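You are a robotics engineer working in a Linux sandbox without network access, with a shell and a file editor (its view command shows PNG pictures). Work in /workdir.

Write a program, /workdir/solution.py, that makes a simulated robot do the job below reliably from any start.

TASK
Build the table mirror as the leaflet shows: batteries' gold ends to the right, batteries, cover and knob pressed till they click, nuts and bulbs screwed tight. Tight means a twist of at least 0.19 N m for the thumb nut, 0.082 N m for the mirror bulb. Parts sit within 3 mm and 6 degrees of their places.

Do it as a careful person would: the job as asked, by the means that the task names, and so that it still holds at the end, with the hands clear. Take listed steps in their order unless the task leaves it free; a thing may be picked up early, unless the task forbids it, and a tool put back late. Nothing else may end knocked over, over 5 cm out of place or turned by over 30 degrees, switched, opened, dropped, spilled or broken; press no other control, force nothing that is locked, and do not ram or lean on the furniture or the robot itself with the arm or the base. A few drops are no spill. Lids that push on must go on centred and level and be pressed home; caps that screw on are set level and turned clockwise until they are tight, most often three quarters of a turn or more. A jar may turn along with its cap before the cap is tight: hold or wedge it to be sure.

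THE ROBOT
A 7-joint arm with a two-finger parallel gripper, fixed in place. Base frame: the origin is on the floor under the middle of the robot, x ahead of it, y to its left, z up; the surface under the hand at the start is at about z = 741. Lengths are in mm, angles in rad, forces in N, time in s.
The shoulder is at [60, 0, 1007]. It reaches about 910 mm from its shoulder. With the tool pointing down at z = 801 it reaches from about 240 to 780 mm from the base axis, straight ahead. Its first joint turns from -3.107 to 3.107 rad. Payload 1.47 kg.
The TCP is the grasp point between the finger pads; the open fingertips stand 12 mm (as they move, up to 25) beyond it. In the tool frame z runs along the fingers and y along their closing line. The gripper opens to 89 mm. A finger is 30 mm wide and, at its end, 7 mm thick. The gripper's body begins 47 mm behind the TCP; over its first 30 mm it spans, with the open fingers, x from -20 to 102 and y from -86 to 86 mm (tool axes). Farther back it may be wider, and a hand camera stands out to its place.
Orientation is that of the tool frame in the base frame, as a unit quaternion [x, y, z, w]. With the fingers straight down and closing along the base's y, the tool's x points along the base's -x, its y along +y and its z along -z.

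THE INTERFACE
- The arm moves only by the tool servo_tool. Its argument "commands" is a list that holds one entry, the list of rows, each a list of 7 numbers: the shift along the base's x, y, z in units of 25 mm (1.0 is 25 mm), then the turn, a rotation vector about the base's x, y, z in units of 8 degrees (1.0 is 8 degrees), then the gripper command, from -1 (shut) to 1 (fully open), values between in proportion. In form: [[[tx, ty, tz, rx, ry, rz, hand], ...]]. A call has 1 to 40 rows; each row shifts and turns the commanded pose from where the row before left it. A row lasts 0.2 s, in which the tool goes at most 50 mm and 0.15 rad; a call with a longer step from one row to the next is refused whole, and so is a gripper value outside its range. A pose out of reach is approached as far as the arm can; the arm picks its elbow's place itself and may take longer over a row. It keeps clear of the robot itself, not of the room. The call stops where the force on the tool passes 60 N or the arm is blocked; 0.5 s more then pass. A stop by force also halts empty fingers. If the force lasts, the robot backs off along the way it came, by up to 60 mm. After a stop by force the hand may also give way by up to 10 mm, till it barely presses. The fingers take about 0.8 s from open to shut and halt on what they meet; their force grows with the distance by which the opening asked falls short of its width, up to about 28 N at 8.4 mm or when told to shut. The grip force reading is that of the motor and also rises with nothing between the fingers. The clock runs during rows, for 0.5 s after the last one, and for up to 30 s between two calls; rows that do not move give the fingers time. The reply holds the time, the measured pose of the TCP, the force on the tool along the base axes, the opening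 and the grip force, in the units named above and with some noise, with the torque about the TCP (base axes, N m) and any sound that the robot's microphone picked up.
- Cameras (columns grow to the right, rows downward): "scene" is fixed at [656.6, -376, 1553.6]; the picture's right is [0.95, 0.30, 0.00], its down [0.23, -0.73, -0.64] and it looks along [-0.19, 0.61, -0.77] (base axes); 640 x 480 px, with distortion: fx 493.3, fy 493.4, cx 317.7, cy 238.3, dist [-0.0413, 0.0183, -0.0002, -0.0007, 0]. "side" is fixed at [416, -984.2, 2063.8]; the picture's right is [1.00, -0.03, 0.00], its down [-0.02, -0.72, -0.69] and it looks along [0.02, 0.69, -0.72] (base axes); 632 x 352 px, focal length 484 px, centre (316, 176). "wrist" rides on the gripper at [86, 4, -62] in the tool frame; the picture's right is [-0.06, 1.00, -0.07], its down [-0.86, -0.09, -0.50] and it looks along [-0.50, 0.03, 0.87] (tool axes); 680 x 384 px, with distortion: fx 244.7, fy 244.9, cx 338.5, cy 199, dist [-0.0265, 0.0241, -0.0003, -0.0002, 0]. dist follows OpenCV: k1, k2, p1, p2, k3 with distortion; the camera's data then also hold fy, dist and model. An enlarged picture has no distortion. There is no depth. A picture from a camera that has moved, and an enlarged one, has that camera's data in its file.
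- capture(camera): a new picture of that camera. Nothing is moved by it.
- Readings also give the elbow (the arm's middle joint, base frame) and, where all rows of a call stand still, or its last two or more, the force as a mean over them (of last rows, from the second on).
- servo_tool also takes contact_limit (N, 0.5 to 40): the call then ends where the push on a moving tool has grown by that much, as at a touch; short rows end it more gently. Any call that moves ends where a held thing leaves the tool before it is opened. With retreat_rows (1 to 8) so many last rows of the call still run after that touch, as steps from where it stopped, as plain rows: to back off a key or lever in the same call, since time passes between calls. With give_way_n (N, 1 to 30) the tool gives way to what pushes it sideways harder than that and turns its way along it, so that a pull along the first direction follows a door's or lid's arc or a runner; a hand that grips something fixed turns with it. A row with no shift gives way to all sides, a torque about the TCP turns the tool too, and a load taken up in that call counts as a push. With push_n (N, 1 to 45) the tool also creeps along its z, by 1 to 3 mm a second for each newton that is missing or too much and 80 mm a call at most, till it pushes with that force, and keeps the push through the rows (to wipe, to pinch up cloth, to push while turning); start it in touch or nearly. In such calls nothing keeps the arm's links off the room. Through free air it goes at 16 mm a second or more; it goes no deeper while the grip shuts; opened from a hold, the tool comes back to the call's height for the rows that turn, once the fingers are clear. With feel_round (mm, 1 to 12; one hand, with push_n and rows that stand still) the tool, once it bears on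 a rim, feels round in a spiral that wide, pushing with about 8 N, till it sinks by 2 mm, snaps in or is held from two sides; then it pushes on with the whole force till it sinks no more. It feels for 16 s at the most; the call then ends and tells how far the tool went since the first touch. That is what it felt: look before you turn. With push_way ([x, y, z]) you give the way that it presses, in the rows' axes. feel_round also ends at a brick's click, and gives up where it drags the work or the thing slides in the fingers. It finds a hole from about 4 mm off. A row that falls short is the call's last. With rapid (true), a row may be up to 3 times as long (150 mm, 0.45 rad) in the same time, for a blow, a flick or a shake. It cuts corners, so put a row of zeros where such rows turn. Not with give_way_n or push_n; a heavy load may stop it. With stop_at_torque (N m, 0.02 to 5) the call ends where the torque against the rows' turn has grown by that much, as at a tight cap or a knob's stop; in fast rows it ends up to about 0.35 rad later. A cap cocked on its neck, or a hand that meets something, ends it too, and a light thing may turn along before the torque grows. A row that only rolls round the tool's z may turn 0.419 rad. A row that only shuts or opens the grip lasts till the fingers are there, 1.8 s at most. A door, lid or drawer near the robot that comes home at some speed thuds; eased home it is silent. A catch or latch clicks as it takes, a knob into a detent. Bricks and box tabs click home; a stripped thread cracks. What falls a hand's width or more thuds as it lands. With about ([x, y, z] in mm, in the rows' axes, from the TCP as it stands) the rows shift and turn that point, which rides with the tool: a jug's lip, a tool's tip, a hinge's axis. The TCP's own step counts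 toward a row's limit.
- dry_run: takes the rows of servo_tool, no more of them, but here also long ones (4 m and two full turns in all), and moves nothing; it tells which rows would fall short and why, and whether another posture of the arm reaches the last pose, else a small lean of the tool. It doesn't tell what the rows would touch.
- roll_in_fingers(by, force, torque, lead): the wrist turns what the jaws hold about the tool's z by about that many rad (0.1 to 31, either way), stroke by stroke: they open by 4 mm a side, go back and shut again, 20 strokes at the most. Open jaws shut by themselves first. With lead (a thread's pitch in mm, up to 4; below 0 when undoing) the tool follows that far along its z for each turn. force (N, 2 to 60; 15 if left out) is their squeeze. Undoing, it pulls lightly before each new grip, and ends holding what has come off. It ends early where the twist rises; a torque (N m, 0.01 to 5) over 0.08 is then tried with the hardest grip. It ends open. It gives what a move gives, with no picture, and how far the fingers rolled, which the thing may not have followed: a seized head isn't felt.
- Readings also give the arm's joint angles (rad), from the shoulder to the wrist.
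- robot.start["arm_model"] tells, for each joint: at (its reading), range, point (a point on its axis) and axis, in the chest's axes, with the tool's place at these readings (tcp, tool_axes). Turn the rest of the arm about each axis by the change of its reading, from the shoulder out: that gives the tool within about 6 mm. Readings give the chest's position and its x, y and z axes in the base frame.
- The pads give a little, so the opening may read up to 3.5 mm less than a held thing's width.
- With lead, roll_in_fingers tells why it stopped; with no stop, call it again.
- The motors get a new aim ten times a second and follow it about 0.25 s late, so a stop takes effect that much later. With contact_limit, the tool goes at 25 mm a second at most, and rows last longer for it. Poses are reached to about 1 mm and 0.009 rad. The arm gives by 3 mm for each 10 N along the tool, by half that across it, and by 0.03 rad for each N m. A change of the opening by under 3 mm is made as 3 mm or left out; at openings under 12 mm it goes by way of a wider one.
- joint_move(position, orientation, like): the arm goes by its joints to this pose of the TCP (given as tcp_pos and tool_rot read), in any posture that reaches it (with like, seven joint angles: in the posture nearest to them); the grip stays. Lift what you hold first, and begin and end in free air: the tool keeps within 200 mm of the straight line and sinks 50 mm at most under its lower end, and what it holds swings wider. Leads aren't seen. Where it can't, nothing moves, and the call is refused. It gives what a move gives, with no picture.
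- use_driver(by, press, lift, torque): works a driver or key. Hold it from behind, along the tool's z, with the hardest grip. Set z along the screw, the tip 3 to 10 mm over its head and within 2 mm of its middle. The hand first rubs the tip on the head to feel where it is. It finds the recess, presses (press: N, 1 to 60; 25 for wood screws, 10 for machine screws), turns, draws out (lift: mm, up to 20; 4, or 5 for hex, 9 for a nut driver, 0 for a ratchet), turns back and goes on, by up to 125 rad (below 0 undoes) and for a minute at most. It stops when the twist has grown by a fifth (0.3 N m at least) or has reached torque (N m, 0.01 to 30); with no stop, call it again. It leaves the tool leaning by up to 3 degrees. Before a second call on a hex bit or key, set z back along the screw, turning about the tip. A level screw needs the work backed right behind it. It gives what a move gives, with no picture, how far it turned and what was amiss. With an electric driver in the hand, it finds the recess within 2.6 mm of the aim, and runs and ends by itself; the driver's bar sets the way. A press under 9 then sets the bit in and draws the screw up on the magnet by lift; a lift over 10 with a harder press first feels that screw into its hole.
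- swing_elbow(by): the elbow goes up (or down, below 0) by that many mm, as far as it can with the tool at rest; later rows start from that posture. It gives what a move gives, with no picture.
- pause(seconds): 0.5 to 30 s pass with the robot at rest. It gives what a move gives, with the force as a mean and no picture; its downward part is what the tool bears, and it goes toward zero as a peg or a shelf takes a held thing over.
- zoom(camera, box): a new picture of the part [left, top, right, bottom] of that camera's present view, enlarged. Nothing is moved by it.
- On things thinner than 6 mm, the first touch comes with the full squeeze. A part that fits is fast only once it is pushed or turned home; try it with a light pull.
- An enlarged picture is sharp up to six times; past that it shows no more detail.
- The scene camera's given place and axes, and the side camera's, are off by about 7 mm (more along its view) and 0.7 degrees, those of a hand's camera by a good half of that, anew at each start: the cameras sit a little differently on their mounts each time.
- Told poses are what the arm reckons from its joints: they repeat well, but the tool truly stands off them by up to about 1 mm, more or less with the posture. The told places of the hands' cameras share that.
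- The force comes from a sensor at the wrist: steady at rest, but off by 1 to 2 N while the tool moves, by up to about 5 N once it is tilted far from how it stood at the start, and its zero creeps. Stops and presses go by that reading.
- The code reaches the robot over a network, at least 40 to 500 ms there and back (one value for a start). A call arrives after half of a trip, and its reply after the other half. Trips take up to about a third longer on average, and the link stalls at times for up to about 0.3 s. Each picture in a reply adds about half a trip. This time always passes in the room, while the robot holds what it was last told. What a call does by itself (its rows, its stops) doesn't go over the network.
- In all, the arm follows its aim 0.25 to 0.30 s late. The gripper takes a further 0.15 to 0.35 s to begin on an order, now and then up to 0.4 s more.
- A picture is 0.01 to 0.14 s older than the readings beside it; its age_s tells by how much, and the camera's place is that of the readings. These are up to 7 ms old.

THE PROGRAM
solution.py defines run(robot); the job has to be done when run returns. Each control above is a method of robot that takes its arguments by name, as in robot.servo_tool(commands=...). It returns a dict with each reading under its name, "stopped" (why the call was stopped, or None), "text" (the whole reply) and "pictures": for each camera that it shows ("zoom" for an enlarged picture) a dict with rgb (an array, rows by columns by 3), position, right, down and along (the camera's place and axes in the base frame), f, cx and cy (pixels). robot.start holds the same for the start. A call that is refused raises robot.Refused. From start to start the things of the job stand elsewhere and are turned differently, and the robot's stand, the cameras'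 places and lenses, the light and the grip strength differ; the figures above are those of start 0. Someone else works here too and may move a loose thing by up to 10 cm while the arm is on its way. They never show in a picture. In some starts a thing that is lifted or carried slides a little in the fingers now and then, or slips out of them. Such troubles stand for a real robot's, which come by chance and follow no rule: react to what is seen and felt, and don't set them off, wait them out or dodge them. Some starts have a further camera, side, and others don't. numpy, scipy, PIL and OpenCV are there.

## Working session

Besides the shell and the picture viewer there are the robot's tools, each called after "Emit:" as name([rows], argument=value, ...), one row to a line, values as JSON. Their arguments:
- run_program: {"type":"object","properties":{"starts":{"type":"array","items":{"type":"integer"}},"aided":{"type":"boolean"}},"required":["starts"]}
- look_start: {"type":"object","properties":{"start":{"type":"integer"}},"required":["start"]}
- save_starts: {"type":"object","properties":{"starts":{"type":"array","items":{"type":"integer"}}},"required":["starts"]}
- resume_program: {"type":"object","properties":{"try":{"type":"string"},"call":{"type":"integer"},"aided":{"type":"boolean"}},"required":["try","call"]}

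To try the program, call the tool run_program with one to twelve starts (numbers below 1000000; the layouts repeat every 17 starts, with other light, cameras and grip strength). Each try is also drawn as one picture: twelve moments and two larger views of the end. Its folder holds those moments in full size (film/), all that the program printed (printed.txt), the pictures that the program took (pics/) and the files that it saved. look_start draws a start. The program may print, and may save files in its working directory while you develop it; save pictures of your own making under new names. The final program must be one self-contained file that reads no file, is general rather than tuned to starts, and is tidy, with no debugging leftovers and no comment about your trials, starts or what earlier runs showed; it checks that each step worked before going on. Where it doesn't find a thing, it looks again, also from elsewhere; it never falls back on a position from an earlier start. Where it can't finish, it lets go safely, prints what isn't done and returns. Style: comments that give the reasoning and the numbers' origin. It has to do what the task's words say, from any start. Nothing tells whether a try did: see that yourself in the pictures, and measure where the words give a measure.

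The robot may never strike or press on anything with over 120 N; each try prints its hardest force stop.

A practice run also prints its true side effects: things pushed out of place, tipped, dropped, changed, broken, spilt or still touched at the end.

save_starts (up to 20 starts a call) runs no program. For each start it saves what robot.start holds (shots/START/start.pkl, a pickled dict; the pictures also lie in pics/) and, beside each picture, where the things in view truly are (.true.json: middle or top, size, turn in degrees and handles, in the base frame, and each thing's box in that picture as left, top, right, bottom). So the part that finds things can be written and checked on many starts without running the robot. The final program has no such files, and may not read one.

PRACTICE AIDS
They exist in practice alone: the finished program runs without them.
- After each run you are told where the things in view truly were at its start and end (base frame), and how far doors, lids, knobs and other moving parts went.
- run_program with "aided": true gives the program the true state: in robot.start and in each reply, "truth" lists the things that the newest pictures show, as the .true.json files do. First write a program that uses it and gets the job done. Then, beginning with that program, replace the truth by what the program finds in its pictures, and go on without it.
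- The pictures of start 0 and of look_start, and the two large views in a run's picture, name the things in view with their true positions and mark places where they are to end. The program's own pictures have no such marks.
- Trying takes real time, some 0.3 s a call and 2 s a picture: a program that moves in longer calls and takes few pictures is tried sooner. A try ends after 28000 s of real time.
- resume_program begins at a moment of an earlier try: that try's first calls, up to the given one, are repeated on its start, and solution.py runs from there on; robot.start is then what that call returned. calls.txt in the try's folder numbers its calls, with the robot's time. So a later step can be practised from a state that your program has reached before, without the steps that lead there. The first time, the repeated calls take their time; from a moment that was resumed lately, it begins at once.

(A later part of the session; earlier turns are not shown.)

```bash
cd /workdir && cat src/d_arm.py src/f_bench.py src/g_grasps.py
```

```text
# ---------------------------------------------------------------------------
# The arm: its reach, and moves that are given as poses of the tool.
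# ---------------------------------------------------------------------------

OPEN = 88.8                   # the widest opening


class Setback(Exception):
    """A step did not work; it may be tried again."""


class Chain:
    """The arm's kinematics, from the model in robot.start, for many poses at once."""

    def __init__(self, start):
        model = start["arm_model"]
        chest = pose(np.transpose(start["chest axes"]), start["chest position"])
        self.rest, self.points = np.array(model["at"]), put(chest, model["point"])
        self.axes = unit(model["axis"]) @ chest[:3, :3].T
        self.tool = chest @ frame(model["tool_axes"][2], model["tool_axes"][0], model["tcp"])
        self.shoulder = self.points[0]

    def forward(self, joints):
        """The tool's poses, how they change with each joint, and the joints' places."""
        T, axes, points = np.tile(np.eye(4), (len(joints), 1, 1)), [], []
        for angles, axis, point in zip((joints - self.rest).T, self.axes, self.points):
            axes.append(T[:, :3, :3] @ axis)
            points.append(T[:, :3, :3] @ point + T[:, :3, 3])
            T[:, :3, :3] = T[:, :3, :3] @ Rotation.from_rotvec(angles[:, None] * axis).as_matrix()
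            T[:, :3, 3] = points[-1] - T[:, :3, :3] @ point
        T, points = T @ self.tool, np.array(points)
        return T, np.concatenate([np.cross(axes, T[:, :3, 3] - points), axes], 2).transpose(1, 2, 0), points

    def solve(self, goals):
        """Joint angles with the elbow straight up, and each pose's ease: its least margin to a limit."""
        goals = np.reshape(goals, (-1, 4, 4))
        wrist = goals[:, :3, 3] - 247 * goals[:, :3, 2] - self.shoulder     # the sixth joint's place on the tool
        azimuth = np.arctan2(wrist[:, 1], wrist[:, 0])
        joints = np.tile([0, 0.3, 0, 1.7, 0, 1.14, 0.0], (len(goals), 1))
        joints[:, 0], joints[:, 6] = azimuth, azimuth - np.arctan2(goals[:, 1, 0], goals[:, 0, 0])
        free, weight = [0, 1, 3, 4, 5, 6], np.repeat([1 / 300, 1], 3)
        for _ in range(14):
            T, J, _ = self.forward(joints)
            twist = Rotation.from_matrix(goals[:, :3, :3] @ T[:, :3, :3].transpose(0, 2, 1)).as_rotvec()
            miss, J = np.c_[goals[:, :3, 3] - T[:, :3, 3], twist] * weight, J[:, :, free] * weight[:, None]
            Jt = J.transpose(0, 2, 1)
            step = np.linalg.solve(Jt @ J + 1e-3 * np.eye(6), Jt @ miss[..., None])[..., 0]
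            joints[:, free] += step / np.maximum(np.abs(step).max(1, keepdims=True) / 0.5, 1)
        joints[:, 6] = wrap(joints[:, 6])
        # The elbow is stretched at 0.40 rad and ends at 3.16, the wrist is singular at 0 and the roll
        # ends at 3.05; a wrist within 180 mm of the shoulder's axis meets the robot itself.
        ease = np.min([joints[:, 3] - 0.58, joints[:, 5] - 0.22, 2.9 - np.abs(joints[:, 6]), 3.05 - joints[:, 3],
                       2.0 - np.abs(joints[:, 4]), (np.hypot(wrist[:, 0], wrist[:, 1]) - 190) / 200], 0)
        return joints, np.where(np.abs(miss).max(1) < 0.004, ease, -1)

    def ease(self, goals):
        return self.solve(goals)[1]


def line(A, B, step, angle=0.1):
    """Poses after A on the straight way to B, at most step and angle apart."""
    rotvec = turn_between(A, B)
    count = int(np.ceil(max(gap(A, B) / step, np.linalg.norm(rotvec) / angle, 1)))
    return [pose((turn(rotvec * k) @ A)[:3, :3], (1 - k) * A[:3, 3] + k * B[:3, 3])
            for k in np.arange(1, count + 1) / count]


class Arm:
    """The robot's controls. aim is the commanded pose, from which the rows count."""

    def __init__(self, robot):
        self.robot, self.reading, self.chain = robot, robot.start, Chain(robot.start)
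        self.aim, self.opening, self.heard = self.tool, OPEN, ""
        self.camera = robot.capture(camera="wrist")["pictures"]["wrist"]
        self.lens = Lens(inverse(self.tool) @ camera_pose(self.camera))

    @property
    def tool(self):
        return pose(Rotation.from_quat(self.reading["tool_rot"]).as_matrix(), self.reading["tcp_pos"])

    @property
    def width(self):
        return self.reading["width"]

    @property
    def force(self):
        return np.array(self.reading.get("mean force", self.reading["ft_force"]))

    @property
    def twist(self):
        """The torque against a clockwise turn of the upright tool."""
        return self.reading["ft_torque"][2]

    def call(self, control, **arguments):
        try:
            self.reading = getattr(self.robot, control)(**arguments)
        except self.robot.Refused as refusal:
            raise Setback(f"{control} was refused: {refusal}") from None
        self.heard += self.reading["text"]
        if self.reading["stopped"]:
            self.aim = self.tool
        return self.reading["stopped"]

    def follow(self, poses, rest=0, **options):
        """Go through the poses, a row each, then stand for rest rows; return why it stopped, if it did."""
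        poses = list(poses) or [self.aim]
        poses += poses[-1:] * rest
        for first in range(0, len(poses), 40):
            rows = []
            for T in poses[first:first + 40]:
                rows.append(np.r_[(T[:3, 3] - self.aim[:3, 3]) / 25, turn_between(self.aim, T) / np.radians(8),
                                  2 * self.opening / OPEN - 1].tolist())
                self.aim = T
            if stopped := self.call("servo_tool", commands=[rows], **options):
                return stopped
        return None

    def move(self, poses, rest=0):
        """Follow poses that lie in free air, in rows of at most 45 mm and 0.14 rad."""
        rows = [T for A, B in zip([self.aim] + poses, poses) for T in line(A, B, 45, 0.14)]
        if stopped := self.follow(rows, rest):
            raise Setback(stopped)

    def settle(self):
        """Make sure that the tool is at its aim: after a row that fell short, the robot counts on from there."""
        goal = self.aim
        for _ in range(3):
            if gap(self.tool, goal) < 1.6:      # poses are reached to about 1 mm
                return
            self.aim = pose(goal[:3, :3], self.tool[:3, 3])
            self.glide(goal, step=5, rest=1)
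        raise Setback("the arm does not get there")

    def glide(self, goal, step=15.0, rest=0):
        self.move(line(self.aim, goal, step), rest)

    def feel(self, by, limit, step=2.0):
        """Creep on by this shift; tell whether a push of limit newtons came first."""
        start, way = self.aim, unit(by)
        if not self.follow(line(start, shift(by) @ start, step), contact_limit=limit):
            return False
        self.aim = shift(way * (way @ (self.tool - start)[:3, 3])) @ start     # such a stop leaves the aim on the line
        return True

    def feel_down(self, height, limit, step=2.0):
        return self.feel((height - self.aim[2, 3]) * Z, limit, step)

    def bear_down(self, push, poses=(), **options):
        """Let the robot keep up a downward push; the aim then is where the tool has got to."""
        self.follow(poses, rest=2, push_n=push, push_way=[0, 0, -1], **options)
        self.aim = pose(self.aim[:3, :3], self.tool[:3, 3])

    def roll(self, by, pitch, torque):
        """Turn what is between the jaws along its thread; tell whether the twist rose to torque."""
        stopped = self.call("roll_in_fingers", by=by, force=28, torque=torque, lead=float(np.sign(by) * pitch))
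        self.aim, self.opening = self.tool, self.width
        return "twist" in (stopped or "")

    def jaws(self, opening):
        self.opening = float(np.clip(opening, 0, OPEN))
        self.follow([])

    def swing(self, goal):
        """Go to goal by the joints, which also puts the elbow straight up; tell whether the robot would."""
        try:
            stopped = self.call("joint_move", position=goal[:3, 3].tolist(), like=self.chain.solve(goal)[0][0].tolist(),
                                orientation=Rotation.from_matrix(goal[:3, :3]).as_quat().tolist())
        except Setback:
            return False
        if stopped:
            raise Setback(stopped)
        self.aim = goal
        return True

    def look(self, points=None, margin=10.0):
        """A view of the points and margin mm round them, or of all that the camera sees."""
        size = np.array(self.camera["rgb"].shape[1::-1], float)
        middle = half = size / 2
        if points is not None:
            q = put(inverse(self.tool @ self.lens.seat), np.reshape(points, (-1, 3)))
            px_per_mm = self.camera["f"] / np.maximum(q[:, 2:], 30)
            uv = q[:, :2] * px_per_mm + [self.camera["cx"], self.camera["cy"]]
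            low, high = np.clip([(uv - margin * px_per_mm).min(0), (uv + margin * px_per_mm).max(0)], 0, size)
            half = size / 2 * max(*(high - low) / size, 1 / 6)      # sharp up to six times
            middle = np.clip((low + high) / 2, half, size - half)
        box = np.clip([middle - half, middle + half], 0, size).ravel().tolist()
        return View(self.robot.zoom(camera="wrist", box=box)["pictures"]["zoom"], self.lens, self.width)
# ---------------------------------------------------------------------------
# The bench: what stands where, and how the hand gets about and looks at it.
# ---------------------------------------------------------------------------

class Bench:
    """All things that have been found, and the one in the hand with its pose in the tool's axes."""

    def __init__(self, robot):
        self.arm = Arm(robot)
        self.chain, self.lens = self.arm.chain, self.arm.lens
        self.table = 741.0          # as the task tells it, to about 1 cm, until it is measured
        self.things, self.mounted, self.failed_grips, self.base = [], [], [], None
        self.held = self.in_hand = self.taken_from = self.last_seen = None

    @property
    def scale(self):
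        return self.base.scale if self.base else 1.0

    def of_kind(self, *kinds):
        return [thing for thing in self.things if thing.kind in kinds]

    def loose(self, near, *kinds):
        """The parts that are not mounted yet, the nearest first."""
        return sorted((thing for thing in self.of_kind(*kinds or KIT) if thing not in self.mounted),
                      key=lambda thing: thing.solids().distance([near])[0])

    def on_base(self):
        """The parts that go along when the base slides."""
        return [thing for thing in self.of_kind(*KIT) if thing is not self.held
                and self.base.solids().distance([np.r_[thing.middle[:2], self.table + 5]])[0] <= 0]

    def missing(self):
        return {kind: lack for kind, count in KIT.items() if (lack := count - len(self.of_kind(kind)))}

    def forget(self, thing):
        """Strike out a part that is not where it was thought to be."""
        self.things.remove(thing)
        self.last_seen = thing.middle

    def obstacles(self, *left_out):
        table = Solids.box((-2e3, 2e3), (-2e3, 2e3), (self.table - 200, self.table))
        return table + all_solids(t for t in self.things if t is not self.held and t not in left_out)

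    def hulls(self, width):
        """The hand and what it holds, with room for that to slide 15 mm down the fingers."""
        hulls = [hand_hull(round(width))]
        if self.held:
            hulls.append(Hull(all_solids(self.held.moved(shift(by * Z) @ self.in_hand) for by in (0, 15))))
        return hulls

    def outward(self, point):
        return unit((point - self.chain.shoulder) * [1, 1, 0])

    def within_reach(self, T):
        """T, drawn towards the middle of the arm's range as far as is needed."""
        if self.chain.ease(T)[0] > 0:
            return T
        way = self.outward(T[:3, 3])
        way *= np.sign(430 - way @ (T[:3, 3] - self.chain.shoulder))
        poses = [shift(way * by) @ T for by in range(0, 240, 6)]
        return poses[np.argmax(self.chain.ease(poses) > 0)]

    def forearm_room(self, joints, obstacles):
        """The clearance of the wrist and the forearm, taken as 55 mm in radius."""
        points = self.chain.forward(np.atleast_2d(joints))[2]
        return obstacles.distance(np.linspace(points[5], points[3], 10).reshape(-1, 3)).min() - 55

    def climb(self, start, height):
        """Poses from start straight up to height, or inwards too where the reach ends."""
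        poses = line(start, raised(start, height - start[2, 3]), 25) if height > start[2, 3] + 1 else []
        return [start] + [self.within_reach(T) for T in poses]

    def travel(self, goal):
        """Go up, across by the joints and down to goal, as low as leaves 18 mm round the hand and what it holds."""
        arm, obstacles = self.arm, self.obstacles()
        hulls = self.hulls(max(arm.width, arm.opening))
        while min(hull.clearance(goal, obstacles, 3) for hull in hulls) < 3:
            goal = self.within_reach(raised(goal, 10))      # something is in the way there: stop higher
        most, way = 0.0, None
        for height in min(arm.aim[2, 3], goal[2, 3]) + np.arange(0, 420, 25):
            up, down = self.climb(arm.aim, height), self.climb(goal, height)
            first, last = self.chain.solve([up[-1], down[-1]])[0]
            joints = np.linspace(first, last, int(np.abs(last - first) @ [40, 25, 0, 25, 15, 15, 8]) + 3)
            across = list(self.chain.forward(joints)[0])
            bent = [T for leg in (up, down) for T in leg if np.hypot(*(T - leg[0])[:2, 3]) > 1]
            room = self.forearm_room(joints, obstacles)
            for T, hull in itertools.product(across + bent, hulls):
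                if (room := hull.clearance(T, obstacles, min(room, 18))) <= most:
                    break
            if room > most:
                most, way = room, (up[1:], across, down[::-1])
            if room >= 18:
                break
        if way is None:
            raise Setback("there is no free way for the hand")
        up, across, down = way
        if up:
            arm.move(up)
        if not arm.swing(down[0]):
            arm.move(across[1:-1] + down[:1])
        if down[1:]:
            arm.move(down[1:], rest=1)

    def viewpoint(self, point, distance, camera_side, aside=0.0, lean=0.0):
        """A tool pose that shows point 0.25 rad from the tool's axis, clear of the fingers, and aside rad sideways."""
        T = frame(-Z, level(camera_side)) @ turn(lean * Y)
        sight = unit([-0.25, np.tan(aside), 1])
        return shift(point) @ T @ shift(-self.lens.seat[:3, 3] - distance * sight)

    def stereo(self, thing):
        """Two tool poses that show the thing freely from directions 0.8 rad apart, the nearer pose first."""
        obstacles, screens, hull = self.obstacles(), self.obstacles(thing), hand_hull(round(OPEN))
        point, distance = thing.middle, 150 + 1.3 * thing.shape.radius
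        now, best = np.array(self.arm.reading["joint angles"]), (np.inf, None)
        for farther, side, lean in itertools.product((0, 50, 100, 160), np.radians(range(0, 360, 30)), (0, 0.25)):
            cost = farther / 60 + lean
            if cost >= best[0]:
                continue
            pair = np.array([self.viewpoint(point, distance + farther, side, aside, lean) for aside in (-0.4, 0.4)])
            joints, ease = self.chain.solve(pair)
            away = np.abs(joints - now).sum(1)
            cost += 0.15 * away.min()
            if cost < best[0] and ease.min() > 0 and min(hull.clearance(T, obstacles, 20) for T in pair) >= 20:
                spots = point + 8 * np.array([X, -X, Y, -Y]) + 8 * Z
                cost += sum(screens.hide((T @ self.lens.seat)[:3, 3], spots, 0).sum() for T in pair)
                best = min(best, (cost, pair[np.argsort(away)]), key=lambda choice: choice[0])
        if best[1] is None:
            raise Setback("the camera cannot get a view of it")
        return best[1]

    def look_down_on(self, point, distance, aside, lean):
        """Take the hand high over point, with the camera on its far side."""
        self.travel(self.within_reach(self.viewpoint(point, distance, heading(self.outward(point)), aside, lean)))
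# ---------------------------------------------------------------------------
# Choosing a grasp that has room and reach both where a part lies and where it goes.
# ---------------------------------------------------------------------------

# A family of grasps: the closing line and the width there, the middle of the gripped faces,
# the leans round the closing line (degrees), how far the fingertips pass that middle (best
# first), how far the pads may sit aside, and an extra cost. Costs only rank the choices. The
# pads give by 2 mm, so they must overlap a flat face by 5. Leaning, a finger's corner fits a gap.
Family = namedtuple("Family", "across width middle leans depths asides cost")
FAMILIES = {
    "battery": [Family(Y, 14, (0, 0, 0), (90, 80, 100), (5.5, 4, 2.5), (0, 6, 12, 18, 24, 29), 0),
                Family(Z, 48.6, (0, 0, 0), (0,), (5, 2, 0, -2), (0, 6, 11, 15), 0.3),
                *(Family(Y, 14, (0, 0, z), (45, 60, 120, 135), (4,), (13,), 0) for z in (-14, -7, 0, 7, 14))],
    "cover": [Family(Y, 12, (0, 0, 8.3), (0,), (4,), (0, 6), 0), Family(Y, 12, (0, 0, 8.3), (12,), (1,), (0,), 1),
              Family(X, 32, (0, 0, 8.3), (0, 12), (4, 1), (0,), 1)],
    "pillar": [Family(across, width, (2, 0, 115), (0, 12, 25, 45), (16, 8, 0), (0,), cost)
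               for across, width, cost in ((Y, 20, 0), (-Y, 20, 0), (X, 26, 0.3), (-X, 26, 0.3))],
    "pane": [Family(Y, 4, (0, 0, 112), (0, 12), (16,), (0,), 0)],
    "bar": [Family(Y, 32, (0, 0, 8), (0,), (6, 3), (0, 12), 0)],
    "nut": [Family(Y, 26.8, (0, 0, 9.2), (0, 10, 20, 30), (7, 4, 1), (0, 5, 9, 12), 0)],
    "knob": [Family(Y, 30, (0, 0, 8.5), (0, 10, 20, 30), (6.5, 3, -1), (0, 5, 9), 0)],
    "cup": [Family(Y, 40, (0, 0, 42), (0, 10, 20, 30, 45), (14, 6), (0, 6), 0)],
    "bulb": [Family(Y, 28, (0, 0, 40), (0, 10, 20), (12, 6), (0, 6), 0),
             Family(Y, 28, (0, 0, 32), (35, 45, 55), (6, 3.5, 1, -1.5), (0,), 0.1),
             Family(Y, 28, (0, 0, 36), (90, 75, 105, 60, 120), (9, 5, 2, 0), (0, 12), 0.2),
             Family(Z, 62, (0, 0, 31), (0,), (9, 5, 2), (0, 6), 1.5)],
}
Grasp = namedtuple("Grasp", "cost T width")                 # T is the tool's pose in the part's axes
Stance = namedtuple("Stance", "cost which opening")         # one of several tool poses, and how wide to open there
Plan = namedtuple("Plan", "cost grasp start opening goal parting")
NO_STANCE = Stance(np.inf, None, None)
STEEPEST = 1.1      # leaning farther, the hand's body is on the table


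def grasps(thing):
    found = []
    for family in FAMILIES[thing.kind]:
        down = -X if family.across[2] else -Z
        square = frame(down, np.cross(family.across, down), np.multiply(family.middle, thing.scale))
        width = family.width * thing.scale
        for lean, depth, aside in itertools.product(family.leans, family.depths, family.asides):
            for signed_lean, signed_aside in itertools.product({lean, -lean}, {aside, -aside}):
                T = square @ turn(np.radians(signed_lean) * Y) @ shift([signed_aside, 0, depth - fingertip(width)])
                found.append(Grasp(family.cost + 0.25 * family.depths.index(depth) + min(aside / 12, 1) * aside / 12, T, width))
    return sorted(found, key=lambda grasp: grasp.cost)


def backed(T, by):
    """The tool pose T, drawn back by the steepest way that keeps the pads in their planes."""
    return shift(by * unit(Z - T[2, 1] * T[:3, 1])) @ T


def stand_off(T, rise):
    """Where the hand waits over its goal T: up, and back so that the camera sees past the part."""
    return shift((rise + 22) * Z - 20 * unit(T[:3, 0] * [1, 1, 0])) @ T


def tilts_of(poses):
    return np.arccos(np.clip(-poses[:, 2, 2], -1, 1))


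def best_stance(bench, poses, width, obstacles, rise, limit=np.inf, gaps=(6, 3.5, 2)):
    """The best of these tool poses for the hand to come down to, round something of that width."""
    tilts = tilts_of(poses)
    usable = np.flatnonzero(tilts < STEEPEST)
    if not len(usable):
        return NO_STANCE
    joints, ease = bench.chain.solve([poses[usable], raised(poses[usable], rise + 12),
                                      [stand_off(T, rise) for T in poses[usable]]])
    ease = ease.reshape(3, -1).min(0)
    costs = np.where(ease > 0, 0.8 * tilts[usable] + 2 * np.maximum(0.25 - ease, 0), np.inf)
    costs += 0.02 * np.abs(joints[:len(usable), 6] - bench.arm.reading["joint angles"][6])
    for failed in bench.failed_grips:       # what has not worked is tried again last
        away = np.linalg.norm(poses[usable, :3, 3] - failed[:3, 3], axis=1)
        costs += 0.5 * (away < 2) + (away < 6) * (np.abs(poses[usable, :3, 1] @ failed[:3, 1]) > 0.95)
    best = NO_STANCE
    for k in np.argsort(costs):
        T = poses[usable[k]]
        if costs[k] >= min(best.cost, limit):
            break
        way = [backed(T, 12)] + [raised(backed(T, 35), by) for by in (0, 30, 65, 105, 145)]
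        # 0.5 mm is what poses are known to; with 2 mm there is room to spare.
        shut = hand_hull(round(width)).clearance(T, obstacles, 2)
        for rank, side_gap in enumerate(gaps if shut > 0.5 else ()):
            hull = hand_hull(round(width + 2 * side_gap))
            room = min(shut, hull.clearance(T, obstacles, 2))
            cost = costs[k] + 0.2 * rank + 0.5 * (2 - room) ** 2
            if (room > 0.5 and cost < min(best.cost, limit) and bench.forearm_room(joints[k], obstacles) > 10
                    and all(hull.clearance(step, obstacles, 1) > 0.5 for step in way)):
                best = Stance(cost, usable[k], width + 2 * side_gap)
    return best


def suits_mounting(kind, grasp):
    """What is screwed must be held along its axis. A battery gets into its well only if held square by its sides."""
    if kind in THREADS:
        return np.abs(grasp.T[:2, 2:]).max() < 1e-3
    return kind != "battery" or np.abs(grasp.T[2, 1:]).max() < 1e-3


def plan_move(bench, thing, choices, rise, to_mount=False, left_out=(), limit=np.inf):
    """The cheapest way to take thing to a goal pose, from the first list of them that has a way, or None."""
    obstacles, turns = bench.obstacles(thing, *left_out), symmetries(thing.kind)
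    if thing.lying and len(turns) > 2:
        thing.T = frame(thing.T[:3, 2], Z, thing.T[:3, 3])
    starts, best = thing.T @ turns, None
    options = [grasp for grasp in grasps(thing) if not to_mount or suits_mounting(thing.kind, grasp)]
    taking = functools.cache(lambda k: best_stance(bench, starts @ options[k].T, options[k].width, obstacles, 22))
    for goals in choices:
        ends = np.concatenate([goal @ turns for goal in goals])
        if to_mount and thing.kind == "battery":        # from a leaning finger it would roll off askew
            ends = ends[np.abs(ends[:, 2, 1]) < 1e-3]
        for k, grasp in enumerate(options):
            if grasp.cost >= limit or tilts_of(ends @ grasp.T).min() >= STEEPEST or taking(k) is NO_STANCE:
                continue
            cost = grasp.cost + taking(k).cost
            leave = best_stance(bench, ends @ grasp.T, grasp.width, obstacles, rise, limit - cost, gaps=(3, 2, 1.5))
            if leave is not NO_STANCE:
                limit = cost + leave.cost
                best = Plan(limit, grasp, starts[taking(k).which], taking(k).opening, ends[leave.which], leave.opening)
        if best:
            break
    return best
```

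```bash
cd /workdir && cat src/i_handling.py
```

```text
# ---------------------------------------------------------------------------
# Taking a part and putting it down.
# ---------------------------------------------------------------------------

def come_over(bench, T, height):
    """Go across to over the tool pose T, as high as the reach allows, then down to that height above it."""
    arm = bench.arm
    overs = [raised(T, by) for by in np.linspace(max(arm.aim[2, 3] - T[2, 3], height), height, 6)]
    over = overs[np.argmax(np.r_[bench.chain.ease(overs[:-1]) > 0, True])]
    arm.move(line(arm.aim, over, 10) + line(over, overs[-1], 10), rest=1)
    arm.settle()


def check_held(bench):
    """The thinnest part, the pane, is 4 mm thick. A stop for a slip halts the fingers before they are shut."""
    if bench.arm.width < 1.5 or "left the tool" in (bench.arm.reading["stopped"] or ""):
        raise Setback(f"the {bench.held.kind} has slipped out of the fingers")


def lift(bench, by):
    """Raise the held part; tell whether it came freely. Parts weigh under 2 N; a caught one would lift the mirror."""
    arm, start = bench.arm, bench.arm.aim
    caught = arm.feel(by * Z, 5, step=4)
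    check_held(bench)
    if caught:
        arm.glide(start, step=2)
    return not caught


def take(bench, thing, plan, views):
    """Grip the thing as planned and lift it a little."""
    arm = bench.arm
    thing.T = plan.start
    arm.jaws(plan.opening)
    bench.travel(stand_off(backed(thing.T @ plan.grasp.T, 22), 0))
    # It may have been moved while the arm was on its way. Edge-on, the pane shows only a move across itself.
    view, seen = arm.look(thing.skin(), 8), thing.moved(thing.T)
    share = fit_resting(bench, seen, [view], 2.5, 0.3)
    moved = np.linalg.norm((seen.middle - thing.middle) @ thing.T[:3, :3] * (Y if thing.kind == "pane" else 1))
    # If it was doubted last time and two views have found it again since, it is this one view that errs.
    thing.doubted = not thing.doubted and (share < 0.5 or moved > 2 + thing.shape.radius / 40)
    if thing.doubted:
        raise Setback(f"the {thing.kind} has been moved")
    fit_resting(bench, thing, views + [view], 1.5)
    grip = thing.T @ plan.grasp.T
    bench.failed_grips.append(grip)     # till it has proved itself
    come_over(bench, backed(grip, 35), 0)
    if arm.feel((grip - arm.aim)[:3, 3], 4, step=4) and gap(arm.tool, grip) > 2:
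        for other in bench.loose(thing.middle)[:3]:
            bench.forget(other)
        raise Setback(f"the fingers met something beside the {thing.kind}")
    arm.jaws(0)
    bench.held, bench.taken_from = thing, thing.T
    # The pads centre it and turn it square to themselves; only its place between them stays as measured.
    off = inverse(arm.tool) @ grip
    bench.in_hand = shift(off[:3, 3] * [1, 0, 1]) @ turn(turn_between(np.eye(4), off) * Y) @ inverse(plan.grasp.T)
    if not max(plan.grasp.width - 4, 1.5) < arm.width < plan.grasp.width + 3:
        raise Setback(f"the fingers did not get the {thing.kind}")
    if not lift(bench, 25):
        raise Setback(f"the {thing.kind} is caught")
    bench.failed_grips.pop()


def look_in_hand(bench):
    """Measure how the held thing sits. Mostly it has slid down the pads, if at all; it can also shift and swing."""
    thing, arm = bench.held, bench.arm
    check_held(bench)
    thing.T = arm.tool @ bench.in_hand
    view = arm.look(np.r_[thing.skin(), thing.skin() - 10 * Z], 8)
    view.true_colours = thing.kind != "bulb"        # it mirrors the black fingers
    about, best = view.tool @ shift(15 * Z), (0.0, None)
    edge_on = thing.kind == "pane"      # its slant then hardly shows; the pads hold it flat, and as level as it stood
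    slides = [(shift(-down * Z), (0.4, 0.3, 3), 0.015) for down in range(0, 24, 3)]
    swings = [(about @ shift([x, 0, z]) @ turn(angle * Y) @ inverse(about), (3, 0.3, 3), 0.15)
              for angle in (0, 0.2, -0.2, 0.5, -0.5) for x in (0, 5, -5) for z in (0, 6, 14) if not edge_on]
    for trials in (slides[:1], slides[1:], swings):
        for change, slide, tilt in trials:
            guess = thing.moved(change @ view.tool @ bench.in_hand)
            tilts = (0, 0, 0.01) if edge_on else (0.004, tilt, 0.01)
            share = fit(guess, [view], 2.5 + 10 * tilt, slide, tilts, bench.obstacles(), about)
            best = max(best, (share - 0.002 * gap(guess.T, thing.T) - 0.4 * tilt, guess.T), key=lambda pair: pair[0])
        if best[0] > (0.92 if len(trials) == 1 else 0.75):
            break
    if best[0] < GLIMPSED:
        raise Setback(f"the {thing.kind} sits askew in the fingers")
    thing.T, bench.in_hand = best[1], inverse(view.tool) @ best[1]


def let_go(bench, opening):
    """Open the fingers no wider than there is room for, and draw them up past the thing."""
    arm, thing = bench.arm, bench.held
    thing.T, bench.held = arm.tool @ bench.in_hand, None
    arm.jaws(opening)
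    rise_over(bench, thing)


def rise_over(bench, thing):
    arm = bench.arm
    lowest = hand_solids(arm.width).placed(arm.aim).skin(100)[:, 2].min()
    by = max(thing.top[2] + 8 - lowest, 10)
    arm.move([bench.within_reach(T) for T in line(arm.aim, backed(arm.aim, by), 7)])


def set_down(bench, goal, opening):
    """Put the held thing down at the pose goal. That goes by touch, as it may have slid down in the fingers."""
    arm, thing = bench.arm, bench.held
    tool = goal @ inverse(bench.in_hand)
    bench.travel(raised(tool, 40))
    check_held(bench)
    for aside in (0, 1.5, -1.5, 3, -3, 0):      # a pane that stands on its holder, 20 mm high, has missed the slot
        come_over(bench, tool @ shift(aside * Y), 35)
        arm.feel_down(tool[2, 3] - 8, 3, step=2)
        if thing.kind != "pane" or arm.tool[2, 3] < tool[2, 3] + 14:
            break
    let_go(bench, opening)
    thing.T, thing.moves = goal, thing.moves + 1


def free_spots(bench, thing):
    """The roomiest places between the trays and the base, where the table is sure to be, or on the tray with the rack."""
    points = np.concatenate([other.skin() for other in bench.things if other is not thing])
    outline = cv2.convexHull(np.float32(np.concatenate([t.skin()[:, :2] for t in bench.of_kind("base", "tray", "rack")])))
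    ticks = np.arange(-400, 401, 12)
    grid = [bench.base.middle[:2] + step for step in itertools.product(ticks, ticks)]
    floors = [[np.r_[xy, bench.table] for xy in grid if cv2.pointPolygonTest(outline, xy.tolist(), True) > 20]]
    floors += [[rack.at(x, y, TRAY_FLOOR) for x in range(-90, 91, 10) for y in range(-80, 31, 10)]
               for rack in bench.of_kind("rack")]
    rated, spots = [], []
    for floor in map(np.array, floors):
        room = cKDTree(points[points[:, 2] > floor[0, 2] + 2.5, :2]).query(floor[:, :2])[0]
        reach = np.hypot(*(floor - bench.chain.shoulder).T[:2])
        merit = np.minimum(room, 70) - 0.3 * np.maximum(abs(reach - 470) - 110, 0)
        rated += zip(merit - 0.02 * np.linalg.norm(floor - thing.middle, axis=1), floor)
    for _, spot in sorted(rated, key=lambda pair: -pair[0]):
        if len(spots) < 4 and all(np.linalg.norm(spot - other) > 60 for other in spots):
            spots.append(spot)
    return spots


def parking_poses(bench, thing, rest):
    """For each free spot, the poses in which the thing has room there, on the face that it has in rest."""
    obstacles = bench.obstacles(thing)
    round_about_z = rest[2, 2] > 0.5 and len(symmetries(thing.kind)) > 2
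    for spot in free_spots(bench, thing) if thing.kind != "pane" else ():       # the pane stands in its holder only
        goals = [shift(spot) @ turn(np.radians(yaw) * Z) @ rest for yaw in range(0, 1 if round_about_z else 360, 30)]
        if goals := [T for T in goals if obstacles.distance(thing.moved(raised(T, 8)).skin()).min() > 6]:
            yield goals


def plan_lay_out(bench, thing, left_out=()):
    """A plan to move a part to a free spot, the right way up, so that it can be gripped afresh, or None.

    To stand a fallen part up, the hand must lean far along it. In the open that
    costs about 2; where it costs over 3, the part is first laid out in the open.
    """
    right, *wrong = rests(thing.kind, thing.scale)
    choices = list(parking_poses(bench, thing, right))
    if thing.lying and wrong:
        def standing_up(T, limit):
            return plan_move(bench, thing.moved(T), choices, 10, left_out=[thing, *left_out], limit=limit)

        if plan := standing_up(thing.T, 3 + thing.moves):
            return plan
        rest = max(wrong, key=lambda T: T[2, :3] @ thing.T[2, :3])
        top_to_robot = (T for goals in parking_poses(bench, thing, rest)
                        for T in sorted(goals, key=lambda T: T[:3, 2] @ bench.outward(T[:3, 3]))[:7])
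        stages = itertools.islice(([T] for T in top_to_robot if standing_up(T, 2.5)), 2)
        return plan_move(bench, thing, itertools.chain(stages, choices), 10, left_out=left_out)
    return plan_move(bench, thing, choices, 10, left_out=left_out)


def lay_out(bench, thing, views):
    """Move a part to a free spot; tell whether there was a way to."""
    if plan := plan_lay_out(bench, thing):
        take(bench, thing, plan, views)
        set_down(bench, plan.goal, plan.parting)
    return bool(plan)


def draw_out(bench, thing):
    """Set the fingertips on a part that is wedged in and draw it to where it can be gripped; tell whether there was a way to."""
    arm, obstacles, skin = bench.arm, bench.obstacles(thing), thing.skin() + 3 * Z
    tight = min(obstacles.distance(skin).min(), 0) - 1      # it may rub along what it touches now
    sides = heading(thing.T[:3, 2]) + np.radians(range(0, 360, 15))
    for by in (far * level(side) for far in (20, 35, 50) for side in sides):
        there = thing.moved(shift(by) @ thing.T)
        if (all(obstacles.distance(skin + step).min() > tight for step in np.linspace(0 * by, by, 12))
                and plan_move(bench, there, [[raised(there.T, 60)]], 10, left_out=[thing], limit=3)):
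            touch(bench, thing.top, sides, 6)
            arm.bear_down(4, line(arm.aim, shift(by) @ arm.aim, 2))
            thing.T = there.T
            rise_over(bench, thing)
            return True
    return False


def make_room(bench, thing):
    """Lay out a neighbour that keeps the fingers off the thing, or else draw the thing out."""
    neighbours = bench.loose(thing.middle)[1:4]
    for left_out in [[other] for other in neighbours] + [neighbours]:
        if plan_lay_out(bench, thing, left_out) and any(lay_out(bench, other, inspect(bench, other)) for other in left_out):
            return
    if not draw_out(bench, thing):
        raise Setback(f"the fingers cannot get at the {thing.kind}")


def put_back(bench):
    """Put the held part back. A bulb, which may have been perched on an edge, goes to a free spot."""
    thing, width, goal = bench.held, bench.arm.width + 1, bench.taken_from
    if not lift(bench, 15):
        return let_go(bench, width + 6)
    with contextlib.suppress(Setback):      # it has to go down even if it cannot be made out
        look_in_hand(bench)
    for goals in parking_poses(bench, thing, rests("bulb", thing.scale)[0]) if thing.kind == "bulb" else ():
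        goals = goals[0] @ symmetries("bulb")
        stance = best_stance(bench, goals @ inverse(bench.in_hand), width, bench.obstacles(), 10, gaps=(3,))
        if stance is not NO_STANCE:
            goal = goals[stance.which]
            break
    return set_down(bench, goal, width + 6)


def recover(bench):
    """After a setback: put back what is still held, free the hand, and see whether the base has been shifted."""
    arm = bench.arm
    arm.follow([], rest=3)
    if bench.held and arm.width >= 1.5:
        with contextlib.suppress(Setback):
            put_back(bench)
    if thing := bench.held:
        if arm.width >= 1.5:        # it could not be carried back: it goes down where it is
            arm.feel_down(bench.table, 3, step=4)
            arm.jaws(arm.width + 7)
        thing.T, bench.held = arm.tool @ bench.in_hand, None
        bench.forget(thing)
    arm.follow(line(arm.aim, bench.within_reach(raised(arm.aim, 40)), 8))
    if bench.base:
        with contextlib.suppress(Setback):
            track_base(bench, bench.base.middle)
```

```bash
cd /workdir && cat src/j_job.py
```

```text
# ---------------------------------------------------------------------------
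# The job: the leaflet's steps in their order.
# ---------------------------------------------------------------------------

# A part's place in the base's axes; how far over it the part is clear of what guides it in;
# and how far over it the part may come to rest before it is pressed or screwed home.
Seat = namedtuple("Seat", "name kind at axes rise proud")
UPRIGHT = np.eye(4)
SEATS = [
    Seat("rear battery", "battery", (0, WELL_Y + CELL_PITCH / 2, 19), LYING, 14, 13.5),    # gold end to the right
    Seat("front battery", "battery", (0, WELL_Y - CELL_PITCH / 2, 19), LYING, 14, 13.5),
    Seat("cover", "cover", (0, WELL_Y, DECK), UPRIGHT, 4, 5),
    Seat("left pillar", "pillar", (-ROD_X, ROD_Y, DECK), UPRIGHT, ROD_TOP - DECK, 2.5),
    Seat("right pillar", "pillar", (ROD_X, ROD_Y, DECK), turn(np.pi * Z), ROD_TOP - DECK, 2.5),
    Seat("pane", "pane", (0, ROD_Y, DECK + 4.7), UPRIGHT, ROD_TOP - DECK - 4.7, 25),
    Seat("light bar", "bar", (0, ROD_Y, DECK + PILLAR_TOP), UPRIGHT, 32, 3),
    Seat("left nut", "nut", (-ROD_X, ROD_Y, DECK + PILLAR_TOP + BAR_TOP), UPRIGHT, 16, 11.5),
    Seat("right nut", "nut", (ROD_X, ROD_Y, DECK + PILLAR_TOP + BAR_TOP), UPRIGHT, 16, 11.5),
    Seat("left bulb", "bulb", (-SOCKET_PITCH, ROD_Y, 178.5), UPRIGHT, 12, 10.3),
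    Seat("middle bulb", "bulb", (0, ROD_Y, 178.5), UPRIGHT, 12, 10.3),
    Seat("right bulb", "bulb", (SOCKET_PITCH, ROD_Y, 178.5), UPRIGHT, 12, 10.3),
    Seat("cup", "cup", (*CUP_AT, DECK), UPRIGHT, 8, 2.5),
    Seat("knob", "knob", (*KNOB_AT, DECK), UPRIGHT, 12, 6),
]
DROP = 10.5     # the fingers' ribs do not fit the well: a battery may have to be let go this far over its place


def place_of(bench, seat):
    return bench.base.T @ shift(np.multiply(seat.at, bench.scale)) @ seat.axes


def draw_base_nearer(bench):
    """Screwing needs the tool upright. If a thread is too far out for that, slide the base in by its battery well."""
    arm, base, home = bench.arm, bench.base, bench.base.middle
    inward, others = heading(-bench.outward(home)), all_solids(t for t in bench.things if t is not base)

    def ease(by):
        return bench.chain.ease([frame(-Z, -level(inward), base.at(*seat.at) + by + (seat.rise + 20 + grip) * Z)
                                 for seat in SEATS for kind, grip in (("nut", 26), ("bulb", 52)) if seat.kind == kind]).min()

    for _ in range(3):
        # It has to stay within 5 cm of where it stood, and clear of everything else.
        ways = [home + far * level(inward + aside) - base.middle for far in range(5, 46, 5) for aside in (0, 0.3, -0.3, 0.6, -0.6)]
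        ways = [by for by in ways if others.distance(base.skin()[::3] + by).min() > 4 and ease(by) > ease(0)]
        if ease(0) > 0.03 or not ways:
            return
        by = max(ways, key=lambda by: min(ease(by), 0.15))
        opening = 60 * base.scale - 17      # the fingers' backs then span the well, with 2 mm to spare each side
        poses = np.array([frame(-Z, side * base.T[:3, 0], base.at(0, WELL_Y, DECK) + (fingertip(opening) - 6) * Z)
                          for side in (-1, 1)])
        inside = poses[bench.chain.ease(poses).argmax()]
        bench.travel(raised(inside, 40))
        arm.jaws(opening)
        come_over(bench, inside, 15)
        if arm.feel_down(inside[2, 3], 4) and gap(arm.tool, inside) > 3:
            raise Setback("the fingers did not get into the well")
        # Before the base follows, the fingers take up their play in the well, 10 by 2 mm, and the arm gives by 3.
        slack = base.T[:3, :3] @ (np.clip(by @ base.T[:3, :3] / 5, -1, 1) * [12, 5, 0])
        arm.glide(shift(by + slack) @ arm.aim, step=3)
        arm.glide(shift(-slack) @ arm.aim, step=3)
        arm.jaws(opening - 6)
        base.T = shift(by) @ base.T
        bench.travel(bench.within_reach(raised(arm.aim, 200)))
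        track_base(bench, base.at(0, WELL_Y, DECK))


def offset(bench, seat, thing):
    """How far the part is beside its place and over it, and by what angle it is off."""
    place = place_of(bench, seat)
    miss = (thing.T - place)[:3, 3]
    turns = symmetries(thing.kind)
    if len(turns) > 2:
        angle = angle_between(thing.T[:3, 2], place[:3, 2])
    else:
        angle = min(np.linalg.norm(turn_between(T, place)) for T in thing.T @ turns)
    return np.hypot(*miss[:2]), miss[2], angle


def fetch(bench, seat):
    """Get a part for the seat into the hand; return it with the plan, or with None if it is on the seat already.

    One that lies awkwardly is first laid out where it can be gripped as it must be.
    """
    place = place_of(bench, seat)
    if seat.kind in bench.missing() and np.hypot(*(bench.last_seen - place[:3, 3])[:2]) < 40:
        bench.things.append(Thing(seat.kind, raised(place, min(seat.proud / 2, 5)), bench.scale))
        with contextlib.suppress(Setback):      # one that was lost over its seat may have fallen onto it
            inspect(bench, bench.things[-1])
    search(bench, [seat.kind])
    if not (parts := bench.loose(place[:3, 3], seat.kind)):
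        raise Setback(f"no {seat.kind} is to be found")
    thing = min(parts, key=lambda part: part.lying)     # those that stand go first, and leave more room
    for _ in range(5):
        views = inspect(bench, thing)
        beside, over, angle = offset(bench, seat, thing)
        if beside < 3 and over < seat.proud * bench.scale and angle < 0.1:
            return thing, None
        goal = raised(place, DROP * (seat.kind == "battery"))
        if plan := plan_move(bench, thing, [[goal]], seat.rise * bench.scale, to_mount=True):
            take(bench, thing, plan, views)
            return thing, plan
        if not lay_out(bench, thing, views):
            make_room(bench, thing)
    raise Setback(f"the {seat.kind} cannot be gripped as it must be")


def bring(bench, seat, plan):
    """Carry the part to over its seat, measure both there, and return the pose that it is to have."""
    arm, rise = bench.arm, seat.rise * bench.scale
    relative = inverse(bench.base.T) @ plan.goal
    # The first look is from over the rods, in case the base has been moved.
    for height in sorted({max(rise, (ROD_TOP - seat.at[2] - 1) * bench.scale), rise}, reverse=True):
        for _ in range(2):
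            goal = bench.base.T @ relative
            bench.travel(bench.within_reach(stand_off(goal @ inverse(bench.in_hand), height)))
            look_in_hand(bench)
            if track_base(bench, goal[:3, 3] + rise * Z):
                break
    goal = bench.base.T @ relative
    if seat.kind == "pane" and bench.held.moves > 1:        # it has missed twice: try a little to all sides in turn
        goal = shift(1.4 * level(2.4 * bench.held.moves)) @ goal
    if seat.kind == "bulb":         # the sockets are on the bar, which has some play on the rods
        bar = bench.of_kind("bar")[0]
        seen = bar.moved(bar.T)
        screens = bench.obstacles(bar) + bench.held.solids()
        if fit(seen, [arm.look(goal[:3, 3], 45)], 2, (1, 1, 0), (0, 0, 0.005), screens) > SEEN:
            goal[:2, 3] = seen.at(round(put(inverse(bar.T), goal[:3, 3])[0] / SOCKET_PITCH) * SOCKET_PITCH, 0, 0)[:2]
    return goal


def lower(bench, seat, goal):
    """Lower the held part to the pose goal, and tell whether it got there. Where it meets a rim, feel round for the hole.

    The fits have about 0.5 mm of play, no more than the arm's own scatter.
    """
    arm, proud = bench.arm, seat.proud * bench.scale

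    def left():
        return (arm.tool @ bench.in_hand)[2, 3] - place_of(bench, seat)[2, 3]

    come_over(bench, goal @ inverse(bench.in_hand), seat.rise * bench.scale + 8)
    entry, stuck_at = arm.aim, np.inf
    for _ in range(5):
        height = (goal @ inverse(bench.in_hand))[2, 3] - 6
        if seat.kind == "battery":      # till the ribs, 8 mm behind the fingertips, are 1 mm over the deck
            height = bench.base.at(0, 0, DECK)[2] + fingertip(arm.width) - 7
        touched = arm.feel_down(height, 6, step=3)
        if left() > proud:
            look_in_hand(bench)     # it may only have slid down in the fingers
        check_held(bench)
        if left() < proud:
            return True
        if seat.kind == "pane":         # a touch on a corner swings it in the fingers; its holder sets it level again
            lift(bench, entry[2, 3] - arm.aim[2, 3])
            raise Setback("the pane has missed the grooves")
        if touched:
            if left() > stuck_at - 1.5:
                break
            stuck_at = left()
            arm.bear_down(6, feel_round=3)
        if np.hypot(*(arm.tool - entry)[:2, 3]) > 5.5:      # it is sliding off, or dragging the base along
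            break
    return not lift(bench, entry[2, 3] - arm.aim[2, 3])     # a part that is caught is in its seat or thread after all


def press(bench, seat, thing):
    """Press the part with the shut fingers till it clicks; it takes up to 42 N, and the robot stops at 60."""
    arm = bench.arm
    sides = np.radians(range(0, 360, 15 if seat.kind == "knob" else 180))
    touch(bench, thing.top, heading(bench.base.T[:3, 0]) + sides, 12)
    first_touch = arm.aim
    for _ in range(20):             # the arm gives, so each step adds about 5 N
        if "snap" in arm.heard or arm.follow([raised(arm.aim, -2)], rest=2) or arm.force[2] > 49:
            break
    if "snap" not in arm.heard:     # it may be caught on an edge: rub it in
        arm.glide(first_touch, step=8, rest=2)
        arm.bear_down(45, feel_round=3)
    arm.glide(raised(pose(first_touch[:3, :3], arm.tool[:3, 3]), 25), step=8)
    if "snap" not in arm.heard:
        raise Setback(f"the {seat.name} did not click")


def screwing_grip(thing, camera_side):
    thread = THREADS[thing.kind]
    return frame(-Z, camera_side, thing.at(0, 0, thread.tips) + fingertip(thread.width) * Z)


@contextlib.contextmanager
def holding_down(arm, thread):
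    """Wind the wrist back and grip the part; let it go afterwards.

    On a smooth table the mirror turns along from about 0.2 N m. So the hand
    aims 3 mm too low, which holds it down with about 5 N.
    """
    half_back = turn((-1 - arm.reading["joint angles"][6]) / 2 * Z)     # in one piece it might go the wrong way round
    grip = arm.aim @ half_back @ half_back
    arm.move([arm.aim @ half_back, grip], rest=1)
    arm.jaws(0)
    arm.glide(raised(grip, -3), step=1.5, rest=1)
    try:
        yield
    finally:
        arm.jaws(thread.width + 10)
    arm.glide(pose(arm.aim[:3, :3], grip[:3, 3]))


def slow_stroke(arm, thread):
    """Turn the part by up to 2 rad in 8 s; tell whether the twist stopped that."""
    with holding_down(arm, thread):
        end = raised(arm.aim, -thread.pitch / np.pi) @ turn(2 * Z)
        return "torque" in (arm.follow(line(arm.aim, end, 1, 0.051), stop_at_torque=thread.torque) or "")


def tighten(arm, thing):
    """Step on till the wrist bears the twist at rest, and tell whether it does.

    This comes last since the wrist springs back after a stop and takes the part along. On
    the nut the pads bite at each ridge, 0.5 rad apart, so the steps cover more than that.
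    On the bulb they hardly slip, and each 0.01 rad adds up to 0.3 N m.
    """
    thread, unloaded = THREADS[thing.kind], arm.twist
    with holding_down(arm, thread):
        for _ in range(22):
            arm.follow([arm.aim @ turn((0.03 if thing.kind == "nut" else 0.015) * Z)])
            thing.twist = max(thing.twist, arm.twist - unloaded)
            if thing.twist > thread.torque + 0.03:      # the reading's noise
                return True
    return False


def screw(bench, seat, thing):
    """Turn the part till it is down on its seat and tight. The hand is round it already."""
    arm, thread, stops = bench.arm, THREADS[seat.kind], 0
    for _ in range(25):             # a nut takes about 7 turns, a bulb 3
        # A quick turn runs 0.3 rad past the stop and would swing the whole mirror round, so the last ones go slowly.
        if offset(bench, seat, thing)[1] > 1.8 * thread.pitch:
            resists = arm.roll(2 * np.pi, thread.pitch, thread.torque)
        else:
            resists = slow_stroke(arm, thread)
        if fit(thing, [arm.look(thing.skin(), 15)], 4, (0.7, 0.7, 3), 0, bench.obstacles(thing)) < GLIMPSED:
            break
        # The part may have slid in the fingers on its way here, and the strokes make the hand wander.
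        arm.glide(screwing_grip(thing, arm.aim[:3, 0]), step=3, rest=1)
        if resists and offset(bench, seat, thing)[1] > 3:       # it jams before it is down: cross-threaded
            arm.roll(-np.pi, thread.pitch, 2 * thread.torque)
        elif resists:
            stops += 1
            if tighten(arm, thing) or stops == 3:       # smooth pads bear the twist only while they move
                return rise_over(bench, thing)
    raise Setback(f"the {seat.name} does not screw down")


def straddle(bench, thing):
    """Bring the open fingers down round a part that sits on its thread."""
    arm = bench.arm
    grip = screwing_grip(thing, bench.outward(thing.middle))
    arm.jaws(THREADS[thing.kind].width * thing.scale + 10)
    bench.travel(raised(grip, 45))
    arm.feel_down(grip[2, 3], 4, step=4)


def check_seat(bench, seat, thing):
    """See that the part is within the task's 3 mm and 6 degrees of its place."""
    arm, before, views = bench.arm, bench.base.T, []
    bench.travel(bench.within_reach(stand_off(arm.aim, 10)))
    track_base(bench, thing.middle)
    thing.T = pose((bench.base.T @ inverse(before) @ thing.T)[:3, :3], place_of(bench, seat)[:3, 3])
    least = {"bulb": GLIMPSED, "cup": 0.85}.get(seat.kind, SEEN)    # bottom up, the cup lacks a fifth of its edges: the bore

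    def sits():
        seen = thing.moved(thing.T)
        share = fit(seen, views, 4, (0.7, 0.7, 2), (0.03, 0.03, 0.1), bench.obstacles(thing), shift(thing.middle))
        beside, over, angle = offset(bench, seat, seen)
        return share > least and np.hypot(beside, over) < 3 and angle < np.radians(6)

    views.append(arm.look(thing.skin(), 10))
    if not sits():      # one view tells little along its own line of sight
        for T in bench.stereo(thing):
            bench.travel(T)
            views.append(arm.look(thing.skin(), 10))
        if not sits():
            raise Setback(f"the {seat.name} does not sit in its place")


def mount(bench, seat):
    """Do one of the leaflet's steps."""
    arm = bench.arm
    thing, plan = fetch(bench, seat)
    if plan:
        arm.heard = ""
        if not any(lower(bench, seat, goal := bring(bench, seat, plan)) for _ in range(3)):
            raise Setback(f"the {seat.name} does not go down into its place")
        reached = pose(goal[:3, :3], (arm.tool @ bench.in_hand)[:3, 3])
        if seat.kind not in THREADS:
            let_go(bench, plan.parting)
            reached[2, 3] = place_of(bench, seat)[2, 3]
        thing.T, bench.held = reached, None
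    elif seat.kind in THREADS:
        straddle(bench, thing)
    if seat.kind in THREADS:
        screw(bench, seat, thing)
    elif seat.kind in ("battery", "cover", "knob") and "snap" not in arm.heard:
        press(bench, seat, thing)
    check_seat(bench, seat, thing)
    bench.mounted.append(thing)
    arm.heard = ""


def insist(bench, tries, step, *arguments):
    """Do a step; after a setback free the hand and begin it again."""
    for left in reversed(range(tries)):
        try:
            return step(bench, *arguments)
        except Setback:
            recover(bench)
            if not left:
                raise


def prepare(bench):
    survey(bench)
    draw_base_nearer(bench)


def run(robot):
    bench = Bench(robot)
    try:
        insist(bench, 3, prepare)
        for seat in SEATS:
            insist(bench, 9, mount, seat)
        twists = ", ".join(f"{part.kind} {part.twist:.2f}" for part in bench.mounted if part.kind in THREADS)
        print(f"The table mirror is built. Twists borne, in N m: {twists}.")
    except Setback as why:
        print(f"Stopped, since {why}. Not done: {', '.join(seat.name for seat in SEATS[len(bench.mounted):])}.")
    with contextlib.suppress(Setback):
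        bench.arm.move(bench.climb(bench.arm.aim, bench.table + 380))
```

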